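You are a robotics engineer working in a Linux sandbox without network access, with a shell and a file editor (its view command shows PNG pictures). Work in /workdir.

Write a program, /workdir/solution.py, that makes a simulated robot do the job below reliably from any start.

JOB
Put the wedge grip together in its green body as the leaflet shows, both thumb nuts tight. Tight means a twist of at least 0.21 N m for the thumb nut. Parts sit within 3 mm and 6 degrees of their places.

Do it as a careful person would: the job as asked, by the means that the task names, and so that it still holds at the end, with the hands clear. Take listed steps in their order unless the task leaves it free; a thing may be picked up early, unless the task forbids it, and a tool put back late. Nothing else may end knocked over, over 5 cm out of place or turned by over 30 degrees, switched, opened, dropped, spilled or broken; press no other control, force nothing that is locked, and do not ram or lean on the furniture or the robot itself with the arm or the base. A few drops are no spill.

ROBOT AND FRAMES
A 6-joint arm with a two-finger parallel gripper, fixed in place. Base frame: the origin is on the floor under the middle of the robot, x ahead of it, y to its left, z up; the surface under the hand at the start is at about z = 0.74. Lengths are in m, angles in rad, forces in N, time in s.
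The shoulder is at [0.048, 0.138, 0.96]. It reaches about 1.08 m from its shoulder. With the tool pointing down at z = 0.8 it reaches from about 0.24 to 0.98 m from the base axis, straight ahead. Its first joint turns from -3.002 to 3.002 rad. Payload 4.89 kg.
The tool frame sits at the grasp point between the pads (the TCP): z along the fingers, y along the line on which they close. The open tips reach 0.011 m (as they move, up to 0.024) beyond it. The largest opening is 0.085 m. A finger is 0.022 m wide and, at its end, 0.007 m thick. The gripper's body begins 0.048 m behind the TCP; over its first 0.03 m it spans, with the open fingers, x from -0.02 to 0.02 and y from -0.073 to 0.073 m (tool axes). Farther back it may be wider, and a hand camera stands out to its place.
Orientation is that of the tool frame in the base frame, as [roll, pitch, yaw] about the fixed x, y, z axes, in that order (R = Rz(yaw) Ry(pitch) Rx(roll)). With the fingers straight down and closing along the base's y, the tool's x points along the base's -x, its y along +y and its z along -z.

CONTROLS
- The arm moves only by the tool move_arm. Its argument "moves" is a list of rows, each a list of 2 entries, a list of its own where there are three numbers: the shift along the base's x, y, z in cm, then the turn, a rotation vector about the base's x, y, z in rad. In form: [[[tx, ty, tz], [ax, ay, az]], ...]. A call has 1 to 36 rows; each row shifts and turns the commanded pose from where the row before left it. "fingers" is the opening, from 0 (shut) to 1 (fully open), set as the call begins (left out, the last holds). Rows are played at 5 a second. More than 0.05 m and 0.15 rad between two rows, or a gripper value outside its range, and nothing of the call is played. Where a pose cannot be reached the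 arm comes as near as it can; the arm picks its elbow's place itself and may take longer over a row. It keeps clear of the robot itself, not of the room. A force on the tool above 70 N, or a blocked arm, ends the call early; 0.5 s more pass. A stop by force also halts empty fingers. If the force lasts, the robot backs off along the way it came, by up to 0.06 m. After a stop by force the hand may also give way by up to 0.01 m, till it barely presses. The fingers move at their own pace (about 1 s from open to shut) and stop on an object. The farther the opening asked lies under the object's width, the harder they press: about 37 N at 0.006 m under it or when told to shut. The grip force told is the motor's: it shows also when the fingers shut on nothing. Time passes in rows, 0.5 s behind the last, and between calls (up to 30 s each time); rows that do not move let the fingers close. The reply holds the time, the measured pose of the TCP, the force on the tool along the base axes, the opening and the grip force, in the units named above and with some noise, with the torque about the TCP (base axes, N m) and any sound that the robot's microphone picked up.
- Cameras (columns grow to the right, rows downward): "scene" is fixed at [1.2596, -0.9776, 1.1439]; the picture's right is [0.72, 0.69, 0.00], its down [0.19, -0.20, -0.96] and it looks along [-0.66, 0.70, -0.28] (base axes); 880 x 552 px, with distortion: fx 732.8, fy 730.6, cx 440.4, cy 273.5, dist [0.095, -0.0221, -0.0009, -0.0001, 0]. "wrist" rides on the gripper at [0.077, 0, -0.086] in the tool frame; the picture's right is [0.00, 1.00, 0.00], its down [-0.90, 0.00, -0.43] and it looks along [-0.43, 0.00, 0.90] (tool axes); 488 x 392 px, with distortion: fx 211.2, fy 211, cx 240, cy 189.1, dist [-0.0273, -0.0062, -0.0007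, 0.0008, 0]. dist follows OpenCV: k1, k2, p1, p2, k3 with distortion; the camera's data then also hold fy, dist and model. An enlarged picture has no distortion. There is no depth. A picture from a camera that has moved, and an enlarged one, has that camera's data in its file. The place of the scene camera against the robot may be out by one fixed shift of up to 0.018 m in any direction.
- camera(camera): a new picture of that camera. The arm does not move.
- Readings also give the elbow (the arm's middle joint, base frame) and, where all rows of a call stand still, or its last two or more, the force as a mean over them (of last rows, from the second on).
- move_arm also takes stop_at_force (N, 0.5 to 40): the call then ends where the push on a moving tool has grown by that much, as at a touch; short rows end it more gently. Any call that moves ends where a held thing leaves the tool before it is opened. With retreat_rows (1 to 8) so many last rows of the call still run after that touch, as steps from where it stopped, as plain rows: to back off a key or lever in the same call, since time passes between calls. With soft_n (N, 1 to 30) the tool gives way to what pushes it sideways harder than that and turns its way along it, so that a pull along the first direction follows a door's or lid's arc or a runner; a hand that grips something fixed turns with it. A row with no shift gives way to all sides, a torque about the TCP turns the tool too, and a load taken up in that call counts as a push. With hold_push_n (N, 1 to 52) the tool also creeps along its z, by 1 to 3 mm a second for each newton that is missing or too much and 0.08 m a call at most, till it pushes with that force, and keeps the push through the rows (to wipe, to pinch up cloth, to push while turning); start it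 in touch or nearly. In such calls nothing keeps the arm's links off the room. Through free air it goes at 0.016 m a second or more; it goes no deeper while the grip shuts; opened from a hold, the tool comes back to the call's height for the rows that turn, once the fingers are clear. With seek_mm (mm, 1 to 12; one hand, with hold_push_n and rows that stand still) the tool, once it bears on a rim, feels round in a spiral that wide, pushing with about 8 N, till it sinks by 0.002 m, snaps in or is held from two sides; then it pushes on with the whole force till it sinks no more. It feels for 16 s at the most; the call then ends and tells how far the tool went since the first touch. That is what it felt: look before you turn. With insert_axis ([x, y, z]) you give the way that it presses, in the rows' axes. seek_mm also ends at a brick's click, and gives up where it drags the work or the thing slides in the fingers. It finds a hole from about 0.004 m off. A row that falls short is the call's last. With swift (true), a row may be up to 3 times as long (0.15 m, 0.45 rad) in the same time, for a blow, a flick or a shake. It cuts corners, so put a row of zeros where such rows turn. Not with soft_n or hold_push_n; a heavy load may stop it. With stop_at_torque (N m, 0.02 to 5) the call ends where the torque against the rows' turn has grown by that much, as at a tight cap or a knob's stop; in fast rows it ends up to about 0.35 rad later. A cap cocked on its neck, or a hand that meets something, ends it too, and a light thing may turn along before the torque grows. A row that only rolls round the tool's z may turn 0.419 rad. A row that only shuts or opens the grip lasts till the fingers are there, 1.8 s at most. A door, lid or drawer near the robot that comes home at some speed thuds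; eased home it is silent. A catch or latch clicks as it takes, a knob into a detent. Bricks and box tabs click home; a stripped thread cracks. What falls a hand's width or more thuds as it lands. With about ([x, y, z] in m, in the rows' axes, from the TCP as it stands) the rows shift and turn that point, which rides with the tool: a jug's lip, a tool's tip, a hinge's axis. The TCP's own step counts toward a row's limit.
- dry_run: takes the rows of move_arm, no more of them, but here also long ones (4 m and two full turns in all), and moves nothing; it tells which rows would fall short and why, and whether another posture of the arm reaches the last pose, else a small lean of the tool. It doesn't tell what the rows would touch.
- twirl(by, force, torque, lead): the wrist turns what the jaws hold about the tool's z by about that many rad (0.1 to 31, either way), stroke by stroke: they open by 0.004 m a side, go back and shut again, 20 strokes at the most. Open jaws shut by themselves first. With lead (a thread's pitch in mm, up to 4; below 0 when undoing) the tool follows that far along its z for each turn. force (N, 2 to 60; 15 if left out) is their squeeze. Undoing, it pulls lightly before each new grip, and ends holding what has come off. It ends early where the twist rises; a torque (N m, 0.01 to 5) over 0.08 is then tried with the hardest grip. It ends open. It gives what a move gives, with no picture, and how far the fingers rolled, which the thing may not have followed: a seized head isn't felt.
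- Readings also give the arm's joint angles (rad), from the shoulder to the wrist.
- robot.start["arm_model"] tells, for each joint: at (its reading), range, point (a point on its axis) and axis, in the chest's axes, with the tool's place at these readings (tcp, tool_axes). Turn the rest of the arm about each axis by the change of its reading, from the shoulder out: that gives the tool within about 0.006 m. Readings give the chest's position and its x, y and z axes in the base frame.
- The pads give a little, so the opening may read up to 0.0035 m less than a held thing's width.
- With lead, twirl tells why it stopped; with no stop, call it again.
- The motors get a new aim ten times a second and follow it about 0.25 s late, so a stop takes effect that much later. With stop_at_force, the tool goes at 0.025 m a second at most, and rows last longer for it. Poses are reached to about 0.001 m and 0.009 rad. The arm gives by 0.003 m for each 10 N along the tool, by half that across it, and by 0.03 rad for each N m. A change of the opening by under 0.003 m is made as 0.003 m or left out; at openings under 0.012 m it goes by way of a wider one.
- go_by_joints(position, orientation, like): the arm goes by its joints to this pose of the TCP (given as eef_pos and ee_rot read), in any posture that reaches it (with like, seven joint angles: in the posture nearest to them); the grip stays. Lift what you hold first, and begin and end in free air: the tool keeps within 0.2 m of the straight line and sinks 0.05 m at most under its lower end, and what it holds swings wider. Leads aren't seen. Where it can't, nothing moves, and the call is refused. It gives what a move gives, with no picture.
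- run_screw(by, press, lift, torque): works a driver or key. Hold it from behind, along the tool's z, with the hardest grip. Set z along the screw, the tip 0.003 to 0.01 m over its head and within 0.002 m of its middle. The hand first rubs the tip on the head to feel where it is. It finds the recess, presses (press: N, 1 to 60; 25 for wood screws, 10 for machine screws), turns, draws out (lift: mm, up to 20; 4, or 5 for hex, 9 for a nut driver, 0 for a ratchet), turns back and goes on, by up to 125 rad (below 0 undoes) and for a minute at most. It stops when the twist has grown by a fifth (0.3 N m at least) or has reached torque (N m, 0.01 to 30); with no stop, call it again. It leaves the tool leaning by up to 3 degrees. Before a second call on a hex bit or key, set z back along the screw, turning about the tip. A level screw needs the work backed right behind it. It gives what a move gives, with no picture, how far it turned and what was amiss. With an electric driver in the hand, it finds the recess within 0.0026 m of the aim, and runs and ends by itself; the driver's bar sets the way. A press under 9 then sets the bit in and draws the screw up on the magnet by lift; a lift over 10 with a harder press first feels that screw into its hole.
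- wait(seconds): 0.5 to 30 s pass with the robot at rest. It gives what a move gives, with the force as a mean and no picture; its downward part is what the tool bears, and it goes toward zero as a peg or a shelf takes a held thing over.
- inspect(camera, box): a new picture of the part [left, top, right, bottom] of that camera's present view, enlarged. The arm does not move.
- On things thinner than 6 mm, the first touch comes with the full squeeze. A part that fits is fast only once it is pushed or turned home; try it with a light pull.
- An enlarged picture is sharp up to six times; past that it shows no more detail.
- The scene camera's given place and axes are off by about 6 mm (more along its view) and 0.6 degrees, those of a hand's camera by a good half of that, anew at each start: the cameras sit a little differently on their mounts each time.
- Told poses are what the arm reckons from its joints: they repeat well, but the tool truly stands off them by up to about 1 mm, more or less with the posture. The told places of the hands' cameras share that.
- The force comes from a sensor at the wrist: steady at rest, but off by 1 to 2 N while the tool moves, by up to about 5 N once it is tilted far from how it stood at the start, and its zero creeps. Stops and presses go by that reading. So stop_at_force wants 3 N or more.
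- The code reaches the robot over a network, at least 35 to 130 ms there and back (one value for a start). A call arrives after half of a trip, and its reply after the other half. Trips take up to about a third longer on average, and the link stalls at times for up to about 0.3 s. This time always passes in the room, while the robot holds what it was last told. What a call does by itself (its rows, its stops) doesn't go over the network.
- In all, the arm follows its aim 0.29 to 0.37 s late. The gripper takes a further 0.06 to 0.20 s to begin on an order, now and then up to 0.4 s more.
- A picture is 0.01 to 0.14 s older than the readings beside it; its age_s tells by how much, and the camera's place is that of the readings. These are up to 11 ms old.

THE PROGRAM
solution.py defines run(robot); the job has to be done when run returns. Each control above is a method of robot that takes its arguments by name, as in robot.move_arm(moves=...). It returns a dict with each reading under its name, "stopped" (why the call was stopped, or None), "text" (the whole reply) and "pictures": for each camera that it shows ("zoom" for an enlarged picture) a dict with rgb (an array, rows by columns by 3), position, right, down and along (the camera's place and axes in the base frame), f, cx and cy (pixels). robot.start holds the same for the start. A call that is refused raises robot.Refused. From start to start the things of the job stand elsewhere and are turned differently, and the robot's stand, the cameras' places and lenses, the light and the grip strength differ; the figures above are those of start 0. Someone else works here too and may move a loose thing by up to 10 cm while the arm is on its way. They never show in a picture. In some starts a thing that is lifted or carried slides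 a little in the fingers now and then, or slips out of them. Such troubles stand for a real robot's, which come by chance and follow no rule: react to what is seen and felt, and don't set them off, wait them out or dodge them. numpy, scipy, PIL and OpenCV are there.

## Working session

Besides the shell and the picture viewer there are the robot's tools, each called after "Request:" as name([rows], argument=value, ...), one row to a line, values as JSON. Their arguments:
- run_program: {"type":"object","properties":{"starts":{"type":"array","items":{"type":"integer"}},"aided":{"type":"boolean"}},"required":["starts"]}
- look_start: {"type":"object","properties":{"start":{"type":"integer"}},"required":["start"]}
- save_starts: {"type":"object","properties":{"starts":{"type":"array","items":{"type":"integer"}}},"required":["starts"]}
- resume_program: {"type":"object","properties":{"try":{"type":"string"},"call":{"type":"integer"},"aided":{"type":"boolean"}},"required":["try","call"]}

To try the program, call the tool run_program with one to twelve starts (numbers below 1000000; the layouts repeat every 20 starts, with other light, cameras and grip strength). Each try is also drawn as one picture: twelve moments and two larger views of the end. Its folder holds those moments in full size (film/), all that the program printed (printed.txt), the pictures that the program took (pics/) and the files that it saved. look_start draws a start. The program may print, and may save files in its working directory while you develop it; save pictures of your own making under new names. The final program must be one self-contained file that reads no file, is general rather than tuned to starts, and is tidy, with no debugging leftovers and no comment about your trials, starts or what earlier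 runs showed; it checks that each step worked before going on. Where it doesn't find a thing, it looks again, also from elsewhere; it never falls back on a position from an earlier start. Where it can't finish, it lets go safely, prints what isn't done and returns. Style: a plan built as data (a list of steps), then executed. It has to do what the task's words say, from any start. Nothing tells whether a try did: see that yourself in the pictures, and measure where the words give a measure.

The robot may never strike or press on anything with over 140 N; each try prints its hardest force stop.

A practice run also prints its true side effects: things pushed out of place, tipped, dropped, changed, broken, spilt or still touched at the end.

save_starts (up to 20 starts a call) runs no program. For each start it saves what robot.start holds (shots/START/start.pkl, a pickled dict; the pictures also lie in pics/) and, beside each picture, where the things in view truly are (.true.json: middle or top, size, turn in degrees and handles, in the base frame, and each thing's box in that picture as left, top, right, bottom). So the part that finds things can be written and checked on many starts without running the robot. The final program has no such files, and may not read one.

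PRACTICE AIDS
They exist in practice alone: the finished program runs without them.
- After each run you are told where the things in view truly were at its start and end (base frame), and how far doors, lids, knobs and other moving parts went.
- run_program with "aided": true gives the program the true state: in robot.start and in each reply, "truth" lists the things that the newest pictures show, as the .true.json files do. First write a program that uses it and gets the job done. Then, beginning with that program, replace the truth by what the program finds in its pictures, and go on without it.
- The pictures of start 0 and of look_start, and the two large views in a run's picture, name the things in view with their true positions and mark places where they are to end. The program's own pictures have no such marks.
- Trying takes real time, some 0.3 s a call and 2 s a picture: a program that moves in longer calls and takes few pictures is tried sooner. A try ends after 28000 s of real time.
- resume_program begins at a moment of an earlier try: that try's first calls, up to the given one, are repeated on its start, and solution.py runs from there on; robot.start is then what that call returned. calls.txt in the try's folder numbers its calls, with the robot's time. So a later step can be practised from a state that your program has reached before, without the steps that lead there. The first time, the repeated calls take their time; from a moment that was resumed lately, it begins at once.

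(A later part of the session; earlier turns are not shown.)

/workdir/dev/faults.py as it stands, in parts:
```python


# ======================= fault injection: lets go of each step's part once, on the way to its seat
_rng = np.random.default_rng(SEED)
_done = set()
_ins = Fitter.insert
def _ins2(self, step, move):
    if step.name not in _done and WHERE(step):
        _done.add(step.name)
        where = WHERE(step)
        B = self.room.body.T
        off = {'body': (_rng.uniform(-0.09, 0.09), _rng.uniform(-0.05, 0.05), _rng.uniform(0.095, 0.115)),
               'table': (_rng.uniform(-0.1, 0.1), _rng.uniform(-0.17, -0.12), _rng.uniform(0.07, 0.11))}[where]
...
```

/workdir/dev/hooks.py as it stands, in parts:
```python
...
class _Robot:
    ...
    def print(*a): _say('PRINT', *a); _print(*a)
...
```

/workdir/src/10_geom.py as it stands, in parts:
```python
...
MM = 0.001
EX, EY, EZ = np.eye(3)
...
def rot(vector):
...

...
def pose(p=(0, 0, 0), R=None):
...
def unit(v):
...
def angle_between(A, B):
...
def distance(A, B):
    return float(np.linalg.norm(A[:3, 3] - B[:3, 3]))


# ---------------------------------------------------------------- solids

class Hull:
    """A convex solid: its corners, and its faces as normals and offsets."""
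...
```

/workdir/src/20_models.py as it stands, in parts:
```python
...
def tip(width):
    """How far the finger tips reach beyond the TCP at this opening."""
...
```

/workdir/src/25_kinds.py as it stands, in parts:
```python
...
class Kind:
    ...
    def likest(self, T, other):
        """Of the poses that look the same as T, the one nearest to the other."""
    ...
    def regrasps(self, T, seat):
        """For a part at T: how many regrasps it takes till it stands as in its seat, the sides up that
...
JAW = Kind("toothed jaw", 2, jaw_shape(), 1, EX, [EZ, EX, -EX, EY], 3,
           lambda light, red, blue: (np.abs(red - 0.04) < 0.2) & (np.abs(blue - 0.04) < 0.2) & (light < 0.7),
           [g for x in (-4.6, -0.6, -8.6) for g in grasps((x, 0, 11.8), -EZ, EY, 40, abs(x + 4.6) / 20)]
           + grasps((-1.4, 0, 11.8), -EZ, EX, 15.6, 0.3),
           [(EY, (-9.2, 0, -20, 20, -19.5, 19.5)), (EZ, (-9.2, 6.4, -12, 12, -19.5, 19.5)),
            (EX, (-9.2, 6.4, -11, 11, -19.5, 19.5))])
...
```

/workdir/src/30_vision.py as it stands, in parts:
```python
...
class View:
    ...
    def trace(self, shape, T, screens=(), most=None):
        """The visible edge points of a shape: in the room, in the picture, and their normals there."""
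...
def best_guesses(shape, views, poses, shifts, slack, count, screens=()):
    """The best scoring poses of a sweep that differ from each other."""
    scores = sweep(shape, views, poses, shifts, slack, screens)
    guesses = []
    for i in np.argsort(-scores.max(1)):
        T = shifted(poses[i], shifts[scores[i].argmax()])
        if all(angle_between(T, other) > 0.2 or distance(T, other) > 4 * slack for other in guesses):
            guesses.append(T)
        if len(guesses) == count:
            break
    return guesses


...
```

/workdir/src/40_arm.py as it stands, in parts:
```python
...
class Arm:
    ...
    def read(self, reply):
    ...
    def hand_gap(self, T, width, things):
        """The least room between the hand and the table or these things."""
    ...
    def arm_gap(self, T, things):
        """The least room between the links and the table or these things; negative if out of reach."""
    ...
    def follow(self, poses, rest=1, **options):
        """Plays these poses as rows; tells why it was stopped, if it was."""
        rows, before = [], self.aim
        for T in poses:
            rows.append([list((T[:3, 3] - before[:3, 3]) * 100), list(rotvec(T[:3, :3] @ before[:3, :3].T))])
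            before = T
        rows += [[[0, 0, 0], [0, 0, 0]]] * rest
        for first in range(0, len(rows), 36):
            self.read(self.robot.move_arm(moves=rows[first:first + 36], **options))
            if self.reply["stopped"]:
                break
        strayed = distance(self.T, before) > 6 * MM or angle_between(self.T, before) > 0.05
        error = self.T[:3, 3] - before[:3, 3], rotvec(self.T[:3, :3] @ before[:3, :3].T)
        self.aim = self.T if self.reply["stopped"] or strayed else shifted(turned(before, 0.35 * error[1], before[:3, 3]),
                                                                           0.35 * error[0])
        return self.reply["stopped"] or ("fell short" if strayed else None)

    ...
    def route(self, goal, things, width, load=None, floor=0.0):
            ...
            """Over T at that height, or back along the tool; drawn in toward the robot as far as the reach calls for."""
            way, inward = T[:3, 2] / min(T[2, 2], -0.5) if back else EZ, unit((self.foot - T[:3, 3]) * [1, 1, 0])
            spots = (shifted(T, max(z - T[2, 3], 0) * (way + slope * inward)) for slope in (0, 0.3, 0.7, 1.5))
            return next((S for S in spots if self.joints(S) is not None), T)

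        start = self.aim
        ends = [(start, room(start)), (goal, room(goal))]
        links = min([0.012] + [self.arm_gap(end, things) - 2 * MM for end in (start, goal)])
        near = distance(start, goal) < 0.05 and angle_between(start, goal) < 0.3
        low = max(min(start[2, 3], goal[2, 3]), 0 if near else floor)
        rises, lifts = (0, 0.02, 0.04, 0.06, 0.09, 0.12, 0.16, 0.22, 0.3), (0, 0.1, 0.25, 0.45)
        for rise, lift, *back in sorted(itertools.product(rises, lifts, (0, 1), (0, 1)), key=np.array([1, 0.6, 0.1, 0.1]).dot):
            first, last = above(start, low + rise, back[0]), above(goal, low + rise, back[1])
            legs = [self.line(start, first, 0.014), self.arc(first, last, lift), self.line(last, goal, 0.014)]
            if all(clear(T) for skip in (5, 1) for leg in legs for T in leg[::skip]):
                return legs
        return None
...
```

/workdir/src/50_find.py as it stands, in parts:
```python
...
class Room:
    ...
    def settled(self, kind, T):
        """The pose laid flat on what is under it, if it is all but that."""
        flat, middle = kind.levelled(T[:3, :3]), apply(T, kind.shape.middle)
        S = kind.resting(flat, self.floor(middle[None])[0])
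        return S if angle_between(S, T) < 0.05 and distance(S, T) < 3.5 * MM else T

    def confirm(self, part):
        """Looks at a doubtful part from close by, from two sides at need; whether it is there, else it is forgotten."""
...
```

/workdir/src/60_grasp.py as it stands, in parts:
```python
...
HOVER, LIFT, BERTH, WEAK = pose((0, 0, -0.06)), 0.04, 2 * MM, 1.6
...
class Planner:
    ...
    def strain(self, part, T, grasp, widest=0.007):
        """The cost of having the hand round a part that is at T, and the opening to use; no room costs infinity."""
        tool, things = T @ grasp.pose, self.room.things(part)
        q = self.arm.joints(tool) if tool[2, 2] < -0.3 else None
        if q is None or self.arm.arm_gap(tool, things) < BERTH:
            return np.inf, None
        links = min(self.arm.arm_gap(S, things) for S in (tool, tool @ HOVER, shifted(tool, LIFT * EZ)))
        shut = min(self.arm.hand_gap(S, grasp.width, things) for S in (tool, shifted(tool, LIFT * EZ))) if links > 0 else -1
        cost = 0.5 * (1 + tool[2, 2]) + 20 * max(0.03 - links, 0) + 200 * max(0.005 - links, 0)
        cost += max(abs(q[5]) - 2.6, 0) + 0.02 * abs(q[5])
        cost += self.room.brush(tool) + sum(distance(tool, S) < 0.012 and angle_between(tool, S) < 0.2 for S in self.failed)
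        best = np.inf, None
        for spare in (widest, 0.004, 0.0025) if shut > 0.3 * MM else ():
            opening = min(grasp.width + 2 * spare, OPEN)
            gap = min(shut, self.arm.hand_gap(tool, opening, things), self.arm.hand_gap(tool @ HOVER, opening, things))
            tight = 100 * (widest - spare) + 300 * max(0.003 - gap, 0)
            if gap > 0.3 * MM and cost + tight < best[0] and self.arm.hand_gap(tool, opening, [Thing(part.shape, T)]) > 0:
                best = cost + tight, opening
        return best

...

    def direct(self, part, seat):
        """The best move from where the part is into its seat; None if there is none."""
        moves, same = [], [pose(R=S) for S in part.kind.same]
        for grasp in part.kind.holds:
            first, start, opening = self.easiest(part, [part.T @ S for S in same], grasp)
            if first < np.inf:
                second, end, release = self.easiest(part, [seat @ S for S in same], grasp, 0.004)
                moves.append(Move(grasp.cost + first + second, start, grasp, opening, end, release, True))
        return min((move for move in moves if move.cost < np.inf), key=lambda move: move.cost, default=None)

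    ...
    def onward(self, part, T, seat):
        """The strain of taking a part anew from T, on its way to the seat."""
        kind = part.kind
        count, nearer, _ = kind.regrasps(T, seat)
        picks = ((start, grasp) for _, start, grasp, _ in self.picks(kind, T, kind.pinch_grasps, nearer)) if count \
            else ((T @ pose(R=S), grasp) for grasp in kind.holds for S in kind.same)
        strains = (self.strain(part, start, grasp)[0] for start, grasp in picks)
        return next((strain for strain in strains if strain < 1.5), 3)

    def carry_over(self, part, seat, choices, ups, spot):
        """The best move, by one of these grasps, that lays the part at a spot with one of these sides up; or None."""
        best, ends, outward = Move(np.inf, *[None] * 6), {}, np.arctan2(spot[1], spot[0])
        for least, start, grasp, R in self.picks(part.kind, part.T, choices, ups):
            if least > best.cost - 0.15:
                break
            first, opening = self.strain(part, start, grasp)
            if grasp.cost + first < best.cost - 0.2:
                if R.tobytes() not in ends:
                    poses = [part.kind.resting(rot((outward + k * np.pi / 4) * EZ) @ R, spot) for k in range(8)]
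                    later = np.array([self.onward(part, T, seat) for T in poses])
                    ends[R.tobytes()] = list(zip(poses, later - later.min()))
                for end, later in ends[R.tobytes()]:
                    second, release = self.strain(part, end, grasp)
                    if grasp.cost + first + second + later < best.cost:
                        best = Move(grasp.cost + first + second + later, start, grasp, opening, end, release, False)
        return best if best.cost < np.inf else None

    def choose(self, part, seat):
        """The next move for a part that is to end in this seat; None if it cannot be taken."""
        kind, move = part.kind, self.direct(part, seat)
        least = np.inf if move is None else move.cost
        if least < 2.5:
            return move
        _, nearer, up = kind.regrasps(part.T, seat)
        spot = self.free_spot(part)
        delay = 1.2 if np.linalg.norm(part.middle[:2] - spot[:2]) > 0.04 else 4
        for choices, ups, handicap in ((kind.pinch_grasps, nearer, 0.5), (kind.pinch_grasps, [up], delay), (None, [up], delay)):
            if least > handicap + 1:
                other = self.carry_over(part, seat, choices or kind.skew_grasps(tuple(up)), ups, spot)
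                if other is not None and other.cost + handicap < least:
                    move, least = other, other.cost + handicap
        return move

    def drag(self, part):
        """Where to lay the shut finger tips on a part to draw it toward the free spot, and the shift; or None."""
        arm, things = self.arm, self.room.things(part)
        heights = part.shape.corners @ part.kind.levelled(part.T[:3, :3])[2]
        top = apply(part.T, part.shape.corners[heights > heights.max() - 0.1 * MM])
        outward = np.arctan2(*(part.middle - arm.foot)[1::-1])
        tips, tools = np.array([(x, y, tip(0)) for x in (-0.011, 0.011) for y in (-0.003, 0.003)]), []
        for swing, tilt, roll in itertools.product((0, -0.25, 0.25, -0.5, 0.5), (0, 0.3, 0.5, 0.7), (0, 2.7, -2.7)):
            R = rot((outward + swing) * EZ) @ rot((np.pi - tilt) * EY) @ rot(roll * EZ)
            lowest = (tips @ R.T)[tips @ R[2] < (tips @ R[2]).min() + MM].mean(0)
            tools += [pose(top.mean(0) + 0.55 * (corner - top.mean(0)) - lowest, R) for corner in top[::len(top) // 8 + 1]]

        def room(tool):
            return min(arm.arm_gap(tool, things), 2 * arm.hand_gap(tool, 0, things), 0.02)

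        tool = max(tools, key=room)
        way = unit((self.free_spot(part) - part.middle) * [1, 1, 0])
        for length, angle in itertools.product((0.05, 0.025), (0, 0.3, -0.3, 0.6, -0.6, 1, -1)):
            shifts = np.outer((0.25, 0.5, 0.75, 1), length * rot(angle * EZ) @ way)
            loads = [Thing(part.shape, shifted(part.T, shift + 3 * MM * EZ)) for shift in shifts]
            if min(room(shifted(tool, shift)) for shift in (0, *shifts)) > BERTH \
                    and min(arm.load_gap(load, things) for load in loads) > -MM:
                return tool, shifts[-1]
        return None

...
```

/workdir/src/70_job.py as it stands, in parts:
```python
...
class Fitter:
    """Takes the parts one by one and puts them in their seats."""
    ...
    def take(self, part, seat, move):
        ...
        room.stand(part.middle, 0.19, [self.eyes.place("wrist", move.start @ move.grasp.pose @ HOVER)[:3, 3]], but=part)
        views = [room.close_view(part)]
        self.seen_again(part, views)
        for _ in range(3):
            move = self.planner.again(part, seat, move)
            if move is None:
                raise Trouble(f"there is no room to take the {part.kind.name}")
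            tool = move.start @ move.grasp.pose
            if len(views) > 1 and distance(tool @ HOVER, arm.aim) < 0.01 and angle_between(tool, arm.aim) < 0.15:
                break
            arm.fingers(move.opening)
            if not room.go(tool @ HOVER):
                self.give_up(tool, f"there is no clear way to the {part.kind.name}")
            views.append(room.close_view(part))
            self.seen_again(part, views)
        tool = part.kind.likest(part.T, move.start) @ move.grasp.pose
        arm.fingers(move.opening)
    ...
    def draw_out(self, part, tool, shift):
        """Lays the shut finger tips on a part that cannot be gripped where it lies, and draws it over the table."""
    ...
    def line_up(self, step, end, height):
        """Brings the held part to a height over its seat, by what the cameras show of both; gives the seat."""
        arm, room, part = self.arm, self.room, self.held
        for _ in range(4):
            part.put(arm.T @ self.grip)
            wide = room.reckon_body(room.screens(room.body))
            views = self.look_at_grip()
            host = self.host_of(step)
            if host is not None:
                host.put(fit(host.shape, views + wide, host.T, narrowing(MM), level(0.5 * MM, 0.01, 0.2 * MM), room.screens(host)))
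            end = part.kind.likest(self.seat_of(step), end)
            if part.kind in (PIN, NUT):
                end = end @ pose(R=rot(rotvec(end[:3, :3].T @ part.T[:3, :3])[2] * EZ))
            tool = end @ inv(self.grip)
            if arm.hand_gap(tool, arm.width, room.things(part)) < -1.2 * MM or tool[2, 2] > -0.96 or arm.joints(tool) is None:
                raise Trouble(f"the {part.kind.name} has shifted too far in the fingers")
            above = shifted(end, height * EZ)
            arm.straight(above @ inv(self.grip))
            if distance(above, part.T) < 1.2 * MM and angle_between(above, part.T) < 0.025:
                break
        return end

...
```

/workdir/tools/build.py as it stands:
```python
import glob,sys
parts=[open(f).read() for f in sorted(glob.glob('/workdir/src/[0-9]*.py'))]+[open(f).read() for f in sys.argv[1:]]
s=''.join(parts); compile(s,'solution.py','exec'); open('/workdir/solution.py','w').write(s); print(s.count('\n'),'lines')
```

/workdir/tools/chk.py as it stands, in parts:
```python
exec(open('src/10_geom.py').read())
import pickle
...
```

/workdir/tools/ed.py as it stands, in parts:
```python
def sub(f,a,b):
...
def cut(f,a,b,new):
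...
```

```bash
cd /workdir; export OMP_NUM_THREADS=1; cat > tools/seg.sh <<'E'
#!/bin/bash
# usage: seg.sh RUN 'start pattern' lines [skip]
d=$(ls -d /workdir/runs/$1* | tail -1)
awk "/$2/{f=1} f" $d/trace.txt | grep -v "^      " | sed -e 's/move_arm //' -e 's/, /,/g' -e 's/the force on the tool changed by as much as was asked.*/touch/' -e 's/; the commanded pose.*//' -e "s/{'stop_at_force': \([0-9]*\)}/sf\1/" -e 's/ body \[.*//' -e 's/stopped in row/row/'| grep -v -E "^    #[0-9]+ [0-9]+  t .*[0-9] $" | grep -v -E "fingers': 0\.[1-9]|fingers': 1|sf12 " | cut -c1-175 | tail -n +${4:-1} | head -$3
E
chmod +x tools/seg.sh; tools/seg.sh 023 'STEP right jaw carrier' 42; echo; tools/seg.sh 023 'STEP left toothed' 40
```

```text
STEP right jaw carrier # 59
  choose [0.0s #59] cost 0.61 seats True w 32 open 46 rel 37 pick [739.9,54.5,789.7][-180.0,0.0,138.4] end [624.6,454.0,805.1][-180.0,0.0,-149.2]
  examine [0.0s #61] True jaw carrier [738.9,58.5,757.4][0.0,-0.0,62.6] views [35] [0.92] err[0.2,-0.0,0.4] yaw 63.0 tilt 0
  examine [1.9s #64] False jaw carrier [738.9,58.5,757.4][0.0,-0.0,62.6] views [35,36] [0.92,0.0] err[74.2,-55.0,0.4] yaw 78.0 tilt 0
  search [16.2s #70] pics 41
  take TROUBLE the jaw carrier was not where it had been seen
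PRINT right jaw carrier: the jaw carrier was not where it had been seen
  choose [1.6s #70] cost 0.83 seats False w 60 open 74 rel 74 pick [663.6,107.3,765.4][-180.0,-45.0,77.8] end [665.1,579.2,765.7][180.0,-45.0,-49.5]
  examine [0.0s #72] True jaw carrier [665.4,113.0,757.4][-0.0,0.0,77.5] views [41] [0.82] err[-0.0,-0.3,0.4] yaw 78.0 tilt 0
  examine [0.1s #75] True jaw carrier [665.5,113.1,757.4][0.0,-0.0,77.8] views [41,42] [0.76,0.95] err[0.1,-0.1,0.4] yaw 78.0 tilt 0
    #77 17 sf6 t 150.0 [664.7,107.4,764.7] F [-1.8,-1.1,0.1] w 0.0745 0.0 
    #78 7 {'fingers': 0.0} t 152.6 [664.5,107.3,764.7] F [-1.8,-1.1,0.2] w 0.0598 20.8 
    #79 12 sf18 t 155.7 [665.1,107.5,804.5] F [-1.8,-0.4,-5.7] w 0.0598 21.2 
  take [0.4s #79] cost 0.83 seats False w 60 open 74 rel 74 pick [664.2,107.2,765.8][-180.0,-45.0,77.8] end [665.1,579.2,765.7][180.0,-45.0,-49.5]
  look_at_grip [0.4s #83] grip [-1.4,0.3,9.7][-179.7,-44.9,-0.1] views [43,44] [0.82,0.73] err[-1.0,0.4,0.3] yaw -50.0 tilt 0
    #85 11 sf4 t 173.5 [666.3,579.1,765.0] F [1.2,0.7,-3.4] w 0.0598 20.4 row 7: touch
  set_down [1.0s #88] 
  choose [0.2s #88] cost 0.35 seats False w 60 open 74 rel 74 pick [666.8,578.1,762.0][179.9,0.1,130.7] end [665.9,578.2,762.2][180.0,0.0,130.5]
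  examine [0.0s #90] True jaw carrier [670.1,574.1,757.4][0.0,-0.0,-49.8] views [45] [0.92] err[-0.0,-0.0,0.4] yaw -49.0 tilt 0
  examine [0.1s #92] True jaw carrier [670.0,574.6,757.4][0.0,-0.0,-49.4] views [45,46] [0.61,0.93] err[-0.2,0.4,0.4] yaw -49.0 tilt 0
    #94 17 sf6 t 194.8 [666.6,578.1,761.3] F [-0.4,-0.6,0.4] w 0.0734 0.1 
    #95 7 {'fingers': 0.0} t 197.3 [666.6,578.1,762.1] F [-1.3,-1.6,1.2] w 0.0598 20.5 
    #96 12 sf18 t 200.4 [666.2,578.2,801.5] F [-0.7,-0.5,-4.5] w 0.0598 20.3 
  take [0.5s #96] cost 0.35 seats False w 60 open 74 rel 74 pick [666.9,578.2,762.3][180.0,0.0,130.6] end [665.9,578.2,762.2][180.0,0.0,130.5]
  look_at_grip [0.4s #99] grip [-4.7,-0.1,4.6][180.0,0.1,179.8] views [47,48] [0.87,0.84] err[-1.1,0.2,0.1] yaw -49.0 tilt 0
    #101 11 sf4 t 205.8 [666.0,577.7,762.0] F [0.3,-0.6,-2.9] w 0.0598 20.4 row 7: touch
  set_down [0.4s #104] 
  choose [0.3s #104] cost 0.27 seats False w 60 open 74 rel 74 pick [665.9,577.7,762.3][-179.9,-0.1,130.6] end [665.9,578.2,762.2][180.0,0.0,130.5]
  examine [0.0s #106] True jaw carrier [669.5,574.2,757.4][0.0,-0.0,-49.6] views [49] [0.87] err[-0.7,0.1,0.4] yaw -49.0 tilt 0
  examine [0.1s #108] True jaw carrier [669.6,574.2,757.4][0.0,-0.0,-49.5] views [49,50] [0.87,0.93] err[-0.6,0.1,0.4] yaw -49.0 tilt 0
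    #110 17 sf6 t 221.1 [666.5,577.6,761.5] F [0.0,-0.4,0.2] w 0.0734 0.0 
    #111 7 {'fingers': 0.0} t 224.0 [666.5,577.5,761.7] F [0.2,-0.2,0.3] w 0.0598 20.5 
    #112 12 sf18 t 227.1 [666.7,577.8,800.7] F [-0.6,-0.8,-4.5] w 0.0598 20.9 
  take [0.3s #112] cost 0.27 seats False w 60 open 74 rel 74 pick [666.5,577.9,762.3][180.0,0.0,130.5] end [665.9,578.2,762.2][180.0,0.0,130.5]
  look_at_grip [0.4s #115] grip [-4.5,0.3,4.1][-179.8,-0.1,-179.5] views [51,52] [0.86,0.83] err[-0.2,-0.1,0.1] yaw -49.0 tilt 0
    #117 11 sf4 t 232.5 [665.9,578.4,761.5] F [-1.2,-0.8,-1.8] w 0.0598 20.6 row 7: touch
  set_down [0.4s #120] 
  choose [0.2s #120] cost 0.25 seats False w 60 open 74 rel 74 pick [666.0,578.8,762.3][179.9,-0.1,130.7] end [665.9,578.2,762.2][180.0,0.0,130.5]
  examine [0.0s #122] True jaw carrier [669.1,575.2,757.4][0.0,-0.0,-49.1] views [53] [0.84] err[-1.1,0.1,0.4] yaw -49.0 tilt 0
  examine [0.1s #124] True jaw carrier [669.3,575.1,757.4][0.0,-0.0,-49.0] views [53,54] [0.82,0.93] err[-0.9,-0.0,0.4] yaw -49.0 tilt 0
    #126 17 sf6 t 247.7 [666.5,578.4,761.1] F [-0.4,-0.3,0.5] w 0.0734 0.0 
    #127 7 {'fingers': 0.0} t 250.2 [666.5,578.2,761.5] F [0.4,-0.2,1.0] w 0.0598 20.8 

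STEP left toothed jaw # 1251
  choose [1.1s #1251] None
  examine [0.0s #1253] True toothed jaw [1008.6,315.9,746.8][7.9,90.0,64.2] views [349] [0.91] err[-0.4,-0.1,0.2] yaw 60.0 tilt 90
  confirm [0.1s #1253] toothed jaw True
    #1254 5 {'fingers': 0.0} t 2137.8 [971.1,278.0,839.6] F [-0.7,-1.1,0.2] w 0.0 16.8 
    #1257 8 sf5 t 2150.3 [987.5,311.8,781.0] F [-0.1,-0.5,-0.4] w 0.0 16.6 row 8: touch
    #1259 14 sf15 t 2154.9 [947.6,342.0,775.2] F [-0.1,-0.8,-1.0] w 0.0 16.8 
  search [1.6s #1267] pics 354
  draw_out [1.8s #1267] 
  choose [1.1s #1267] None
  examine [0.0s #1269] True toothed jaw [1008.9,315.7,746.8][-50.9,90.0,5.4] views [354] [0.92] err[-1.1,-0.3,0.2] yaw 146.0 tilt 90
  confirm [0.1s #1269] toothed jaw True
    #1270 8 {'fingers': 0.0} t 2175.8 [988.8,295.7,849.3] F [-0.9,-1.0,-0.3] w 0.0 16.6 
    #1272 8 sf5 t 2182.9 [987.2,310.6,780.9] F [-0.2,0.1,0.2] w 0.0 17.6 row 8: touch
    #1274 14 sf15 t 2187.5 [947.4,340.9,775.6] F [0.2,-0.4,-0.7] w 0.0 17.1 
  search [1.5s #1282] pics 359
  draw_out [1.6s #1282] 
  choose [1.1s #1282] None
  examine [0.0s #1284] True toothed jaw [1009.2,316.3,746.8][-40.2,90.0,16.1] views [359] [0.91] err[-0.8,0.3,0.2] yaw 146.0 tilt 90
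  confirm [0.1s #1284] toothed jaw True
    #1285 8 {'fingers': 0.0} t 2208.3 [989.0,296.0,849.4] F [-1.0,-0.7,-0.3] w 0.0 15.6 
    #1287 8 sf5 t 2215.4 [988.5,311.1,780.9] F [0.3,-0.6,-0.1] w 0.0 15.1 row 8: touch
    #1289 14 sf15 t 2220.1 [948.9,341.3,775.6] F [0.1,-1.1,-0.8] w 0.0 15.7 
  search [1.5s #1297] pics 364
  draw_out [1.6s #1297] 
  choose [1.1s #1297] None
  examine [0.0s #1299] True toothed jaw [1010.0,316.5,746.8][-42.9,90.0,13.5] views [364] [0.92] err[-1.0,-0.5,0.2] yaw 146.0 tilt 90
  confirm [0.1s #1299] toothed jaw True
    #1300 8 {'fingers': 0.0} t 2240.4 [989.2,296.5,849.7] F [-1.7,-1.5,0.0] w 0.0 16.4 
    #1302 8 sf5 t 2247.6 [988.5,311.8,780.9] F [-0.4,-1.0,-0.4] w 0.0 16.3 row 8: touch
    #1304 14 sf15 t 2252.2 [948.7,341.8,775.1] F [-0.4,-1.0,-0.7] w 0.0 16.4 
  search [1.5s #1312] pics 369
  draw_out [1.6s #1312] 
  choose [1.1s #1312] None
  examine [0.0s #1314] True toothed jaw [1009.6,317.0,746.8][-48.3,90.0,8.2] views [369] [0.92] err[-0.4,-0.0,0.2] yaw 146.0 tilt 90
  confirm [0.1s #1314] toothed jaw True
    #1315 7 {'fingers': 0.0} t 2272.3 [989.5,296.5,849.2] F [-1.7,-1.7,-0.9] w 0.0 16.3 
    #1317 8 sf5 t 2279.5 [988.2,311.9,781.0] F [0.0,-0.5,-0.2] w 0.0 16.3 row 8: touch
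    #1319 14 sf15 t 2284.1 [948.0,342.0,775.4] F [0.5,-0.9,-1.1] w 0.0 16.1 
  search [1.6s #1327] pics 374
```

```bash
cd /workdir; export OMP_NUM_THREADS=1; cat > /tmp/e.py <<'E'
exec(open('/workdir/tools/ed.py').read())
sub('src/60_grasp.py','''    def direct(self, part, seat):
        """The best move from where the part is into its seat; None if there is none."""''','''    def direct(self, part, T, seat):
        """The best move that takes the part from T into its seat; None if there is none."""''')
sub('src/60_grasp.py','[part.T @ S for S in same], grasp)','[T @ S for S in same], grasp)')
sub('src/60_grasp.py','self.direct(part, seat)','self.direct(part, part.T, seat)')
cut('src/60_grasp.py','''        kind = part.kind
        count, nearer''','''    def carry_over''','''        count, nearer, _ = part.kind.regrasps(T, seat)
        if count == 0:
            move = self.direct(part, T, seat)
            return 4 if move is None else move.cost
        picks = self.picks(part.kind, T, part.kind.pinch_grasps, nearer)
        strains = (self.strain(part, start, grasp)[0] for _, start, grasp, _ in picks)
        return next((strain for strain in strains if strain < 1.5), 3)

''')
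sub('src/60_grasp.py','''                    later = np.array([self.onward(part, T, seat) for T in poses])
''','''                    later = np.array([self.onward(part, T, seat) + 5 * alike(part.kind.likest(T, part.T), part.T, 0.03, 0.3)
                                      for T in poses])
''')
sub('src/60_grasp.py','sum(distance(tool, S) < 0.012 and angle_between(tool, S) < 0.2 for S in self.failed)','sum(alike(tool, S, 0.012, 0.2) for S in self.failed)')
sub('src/10_geom.py','''    return float(np.linalg.norm(A[:3, 3] - B[:3, 3]))
''','''    return float(np.linalg.norm(A[:3, 3] - B[:3, 3]))


def alike(A, B, shift, turn):
    return distance(A, B) < shift and angle_between(A, B) < turn
''')
sub('src/40_arm.py','strayed = distance(self.T, before) > 6 * MM or angle_between(self.T, before) > 0.05','strayed = not alike(self.T, before, 6 * MM, 0.05)')
sub('src/40_arm.py','near = distance(start, goal) < 0.05 and angle_between(start, goal) < 0.3','near = alike(start, goal, 0.05, 0.3)')
sub('src/50_find.py','S if angle_between(S, T) < 0.05 and distance(S, T) < 3.5 * MM else T','S if alike(S, T, 3.5 * MM, 0.05) else T')
sub('src/70_job.py','distance(tool @ HOVER, arm.aim) < 0.01 and angle_between(tool, arm.aim) < 0.15','alike(tool @ HOVER, arm.aim, 0.01, 0.15)')
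sub('src/70_job.py','distance(above, part.T) < 1.2 * MM and angle_between(above, part.T) < 0.025','alike(above, part.T, 1.2 * MM, 0.025)')
sub('src/30_vision.py','if all(angle_between(T, other) > 0.2 or distance(T, other) > 4 * slack for other in guesses):','if not any(alike(T, other, 4 * slack, 0.2) for other in guesses):')
cut('src/60_grasp.py','''        outward = np.arctan2(*(part.middle''','''        way = unit(''','''        outward, options = np.arctan2(*(part.middle - arm.foot)[1::-1]), []

        def room(tool):
            return min(arm.arm_gap(tool, things), arm.hand_gap(tool, 0, things), 0.008)

        for swing, tilt, side in itertools.product((0, -0.25, 0.25, -0.5, 0.5), (0.3, 0.5, 0.6, 0.7), (1, -1)):
            R = rot((outward + swing) * EZ) @ rot((np.pi - tilt) * EY) @ np.diag((side, side, 1))
            for corner, share in itertools.product(top[::len(top) // 8 + 1], (0.15, 0.3, 0.45)):
                tool = pose(top.mean(0) + share * (corner - top.mean(0)) - R @ (side * 0.011, 0, tip(0)), R)
                options.append((room(tool) - 0.004 * share, tool))
        tool = max(options, key=lambda option: option[0])[1]
''')
E
python /tmp/e.py; python /tmp/t9.py | grep drag
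cat > dev/t_drag.py <<'E'


def _do3(self, step):
    for k in range(2):
        part = max((p for p in self.room.parts if p.kind is JAW), key=lambda p: p.middle[0])
        self.room.confirm(part); d = self.planner.drag(part); print(part.middle, d and (d[0][:3, 3], d[0][:3, 2], d[1]))
        self.draw_out(part, *d)
    part = max((p for p in self.room.parts if p.kind is JAW), key=lambda p: p.middle[0]); print(part.middle)
    return False
Fitter.do = _do3
E
python tools/build.py dev/hooks.py dev/t_drag.py
```

```text
drag 0.6125168800354004 (array([0.9965, 0.2163, 0.8086]), array([ 0.4684,  0.1021, -0.8776]), array([-0.0328,  0.0377,  0.    ]), array([ 0.0692,  1.1527,  0.8365,  2.4847,  1.5012, -0.1279]), np.float64(0.023233181598192716), np.float64(0.0345280963461197))
drag 0.5881011486053467 (array([ 0.7515, -0.5262,  0.8058]), array([ 0.5175, -0.226 , -0.8253]), array([0.0012, 0.05  , 0.    ]), array([-0.8772,  0.9408,  1.3452,  2.8347,  1.3146, -0.393 ]), np.float64(0.00796612647273686), np.float64(0.028400060069959654))
drag 0.24396896362304688 (array([0.9923, 0.3126, 0.782 ]), array([ 0.5357,  0.1784, -0.8253]), array([-0.0402,  0.0297,  0.    ]), array([ 0.165 ,  1.2378,  0.7904,  2.6224,  1.4827, -0.1295]), np.float64(0.00784918304618247), np.float64(0.015600726594232395))
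2060 lines
```

Request:
run_program(starts=[11], aided=true)

```text
start 11: the program ran to its end; ended at 129 s after 66 calls; force stops 0; side effects: none; picture: runs/024_start11/film.png
truly, at the start (base frame, m): pusher block middle [0.792, 0.15, 0.765], turned 147.0 degrees; jaw carrier middle [0.889, 0.192, 0.765], turned -33.0 degrees; toothed jaw middle [1.009, 0.316, 0.748], turned 60.0 degrees; jaw carrier middle [0.74, 0.061, 0.757], turned 63.0 degrees; toothed jaw middle [0.725, 0.26, 0.748], turned -5.0 degrees; guide pin middle [0.428, 0.492, 0.773], turned 135.0 degrees; keeper plate middle [0.542, 0.62, 0.76], turned -45.0 degrees; guide pin middle [0.385, 0.534, 0.773], turned 135.0 degrees; keeper plate middle [0.49, 0.568, 0.76], turned 135.0 degrees; thumb nut middle [0.471, 0.663, 0.758], turned 65.0 degrees; thumb nut middle [0.392, 0.626, 0.758], turned 135.0 degrees; wedge grip leaflet middle [0.432, 0.265, 0.873], turned 131.0 degrees; blue t-shirt middle [0.251, 0.723, 0.79], its own corners (two of the hem, then the upper outer ends) [[0.289, 0.626, 0.746], [0.28, 0.659, 0.745], [0.347, 0.683, 0.774], [0.337, 0.675, 0.748]], the middle of its top edge [0.226, 0.777, 0.825], 12% lying open; pin board middle [0.449, 0.598, 0.754], turned 135.0 degrees; laundry tub middle [0.252, 0.73, 0.78], turned 135.0 degrees
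truly, at the end (base frame, m): pusher block middle [0.792, 0.15, 0.765], turned 147.0 degrees; jaw carrier middle [0.889, 0.192, 0.765], turned -33.0 degrees; toothed jaw middle [0.93, 0.374, 0.748], turned 50.0 degrees; jaw carrier middle [0.74, 0.061, 0.757], turned 63.0 degrees; toothed jaw middle [0.725, 0.26, 0.748], turned -5.0 degrees; guide pin middle [0.428, 0.492, 0.773], turned 135.0 degrees; keeper plate middle [0.542, 0.62, 0.76], turned -45.0 degrees; guide pin middle [0.385, 0.534, 0.773], turned 135.0 degrees; keeper plate middle [0.49, 0.568, 0.76], turned 135.0 degrees; thumb nut middle [0.471, 0.663, 0.758], turned 65.0 degrees; thumb nut middle [0.392, 0.626, 0.758], turned 135.0 degrees; grip body middle [0.636, 0.424, 0.774], turned 135.0 degrees; jaw board middle [0.847, 0.234, 0.744], turned 147.0 degrees
[1.00910665 0.31655446 0.74823944] (array([0.99274569, 0.31320146, 0.78207656]), array([ 0.53562982,  0.17866679, -0.82533561]), array([-0.03986877,  0.03017418,  0.        ]))
[0.96876861 0.34504011 0.74824993] (array([0.96796909, 0.3404008 , 0.78240396]), array([ 0.44820298,  0.170185  , -0.87758256]), array([-0.03973728,  0.03034714,  0.        ]))
[0.92957297 0.3734822  0.74761014]
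not done: pusher block, right jaw carrier, left jaw carrier, right toothed jaw, left toothed jaw, right guide pin, left guide pin, right keeper plate, left keeper plate, right thumb nut, left thumb nut
```

```bash
cd /workdir; export OMP_NUM_THREADS=1; cat /tmp/cfg.py; python tools/build.py dev/hooks.py /tmp/cfg.py dev/faults.py; grep -n "for _ in range(16)" src/70_job.py
```

```text
SEED=1
WHERE=lambda step: "table" if step.name.startswith("right") and step.kind in (PIN,PLATE) else "body"
2074 lines
296:        for _ in range(16):
```

Request:
run_program(starts=[7], aided=true)

```text
start 7: the program ran to its end; ended at 1744 s after 597 calls; force stops 0; side effects: none; picture: runs/025_start7/film.png
truly, at the start (base frame, m): pusher block middle [0.478, -0.302, 0.765], turned 75.0 degrees; jaw carrier middle [0.565, -0.413, 0.765], turned -93.0 degrees; toothed jaw middle [0.759, -0.322, 0.759], turned 83.0 degrees; jaw carrier middle [0.652, -0.334, 0.765], turned -32.0 degrees; toothed jaw middle [0.628, -0.502, 0.759], turned 129.0 degrees; guide pin middle [0.499, 0.1, 0.773], turned 88.0 degrees; keeper plate middle [0.671, 0.103, 0.76], turned -92.0 degrees; guide pin middle [0.502, 0.16, 0.773], turned 88.0 degrees; keeper plate middle [0.597, 0.106, 0.76], turned 88.0 degrees; thumb nut middle [0.654, 0.179, 0.758], turned 56.0 degrees; thumb nut middle [0.588, 0.233, 0.758], turned -11.0 degrees; pin board middle [0.592, 0.156, 0.754], turned 88.0 degrees; grip body middle [0.599, -0.1, 0.774], turned 90.0 degrees; wedge grip leaflet middle [0.365, -0.135, 0.873], turned 88.0 degrees; blue t-shirt middle [0.539, 0.383, 0.79], its own corners (two of the hem, then the upper outer ends) [[0.497, 0.287, 0.746], [0.515, 0.318,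 0.745], [0.579, 0.287, 0.774], [0.565, 0.288, 0.748]], the middle of its top edge [0.56, 0.439, 0.825], 12% lying open; laundry tub middle [0.545, 0.388, 0.78], turned 90.0 degrees
truly, at the end (base frame, m): pusher block middle [0.569, -0.1, 0.773], turned -90.0 degrees; jaw carrier middle [0.61, -0.135, 0.773], turned -90.0 degrees; toothed jaw middle [0.61, -0.086, 0.779], turned 91.0 degrees; jaw carrier middle [0.61, -0.065, 0.773], turned 91.0 degrees; toothed jaw middle [0.61, -0.114, 0.779], turned -90.0 degrees; guide pin middle [0.768, -0.155, 0.745], turned -69.0 degrees; keeper plate middle [0.671, 0.103, 0.76], turned -92.0 degrees; guide pin middle [0.61, -0.069, 0.781], turned -1.0 degrees; keeper plate middle [0.597, 0.106, 0.76], turned 88.0 degrees; thumb nut middle [0.654, 0.179, 0.758], turned 56.0 degrees; thumb nut middle [0.588, 0.233, 0.758], turned -11.0 degrees; pin board middle [0.592, 0.156, 0.754], turned 88.0 degrees; grip body middle [0.599, -0.1, 0.774], turned 90.0 degrees; wedge grip leaflet middle [0.364, -0.133, 0.873], turned 88.0 degrees; blue t-shirt middle [0.539, 0.383, 0.79], its own corners (two of the hem, then the upper outer ends) [[0.497, 0.287, 0.746], [0.515, 0.318, 0.745], [0.579, 0.287, 0.774], [0.565, 0.288, 0.748]], the middle of its top edge [0.56, 0.439, 0.825], 12% lying open; laundry tub middle [0.545, 0.388, 0.78], turned 90.0 degrees
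pusher block: the fingers did not get round the pusher block
pusher block: the fingers did not get round the pusher block
pusher block: test drop
right jaw carrier: test drop
left jaw carrier: test drop
right toothed jaw: test drop
left toothed jaw: test drop
left toothed jaw: the toothed jaw was not where it had been seen
right guide pin: test drop
left guide pin: the guide pin was not where it had been seen
left guide pin: there is no clear way to the guide pin
left guide pin: there is no room to take the guide pin
left guide pin: there is no room to take the guide pin
left guide pin: there is no room to take the guide pin
left guide pin: there is no room to take the guide pin
left guide pin: there is no room to take the guide pin
left guide pin: there is no room to take the guide pin
left guide pin: there is no room to take the guide pin
left guide pin: there is no room to take the guide pin
left guide pin: there is no room to take the guide pin
left guide pin: there is no room to take the guide pin
left guide pin: there is no room to take the guide pin
left guide pin: there is no room to take the guide pin
left guide pin: there is no room to take the guide pin
left guide pin: there is no room to take the guide pin
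not done: left guide pin, right keeper plate, left keeper plate, right thumb nut, left thumb nut
```

```bash
cd /workdir && ls && wc -l src/*.py && cat /tmp/cfg.py && cat dev/faults.py && ls -d tries/* 2>/dev/null | tail -5; ls | head -50
```

```text
dev
pics
runs
shots
solution.py
src
start0
tools
view
   207 src/10_geom.py
    69 src/20_models.py
   148 src/25_kinds.py
   237 src/30_vision.py
   218 src/40_arm.py
    50 src/45_eyes.py
   509 src/50_find.py
   164 src/60_grasp.py
   307 src/70_job.py
    31 src/80_plan.py
  1940 total
SEED=1
WHERE=lambda step: "table" if step.name.startswith("right") and step.kind in (PIN,PLATE) else "body"


# ======================= fault injection: lets go of each step's part once, on the way to its seat
_rng = np.random.default_rng(SEED)
_done = set()
_ins = Fitter.insert
def _ins2(self, step, move):
    if step.name not in _done and WHERE(step):
        _done.add(step.name)
        where = WHERE(step)
        B = self.room.body.T
        off = {'body': (_rng.uniform(-0.09, 0.09), _rng.uniform(-0.05, 0.05), _rng.uniform(0.095, 0.115)),
               'table': (_rng.uniform(-0.1, 0.1), _rng.uniform(-0.17, -0.12), _rng.uniform(0.07, 0.11))}[where]
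        end = step.kind.likest(self.seat_of(step), move.end)
        T = pose(apply(B, off), rot(_rng.normal(0, 0.15, 3) * [1, 1, 4]) @ end[:3, :3])
        if not self.room.go(T @ inv(self.grip), self.held, self.grip):
            self.carry(pose(T[:3, 3], end[:3, :3]))
        self.arm.fingers(self.arm.width + 0.02); self.arm.fingers(0)
        _say('FAULT', step.name, where, _v(off))
        raise Trouble('test drop')
    return _ins(self, step, move)
Fitter.insert = _ins2
dev
pics
runs
shots
solution.py
src
start0
tools
view
```

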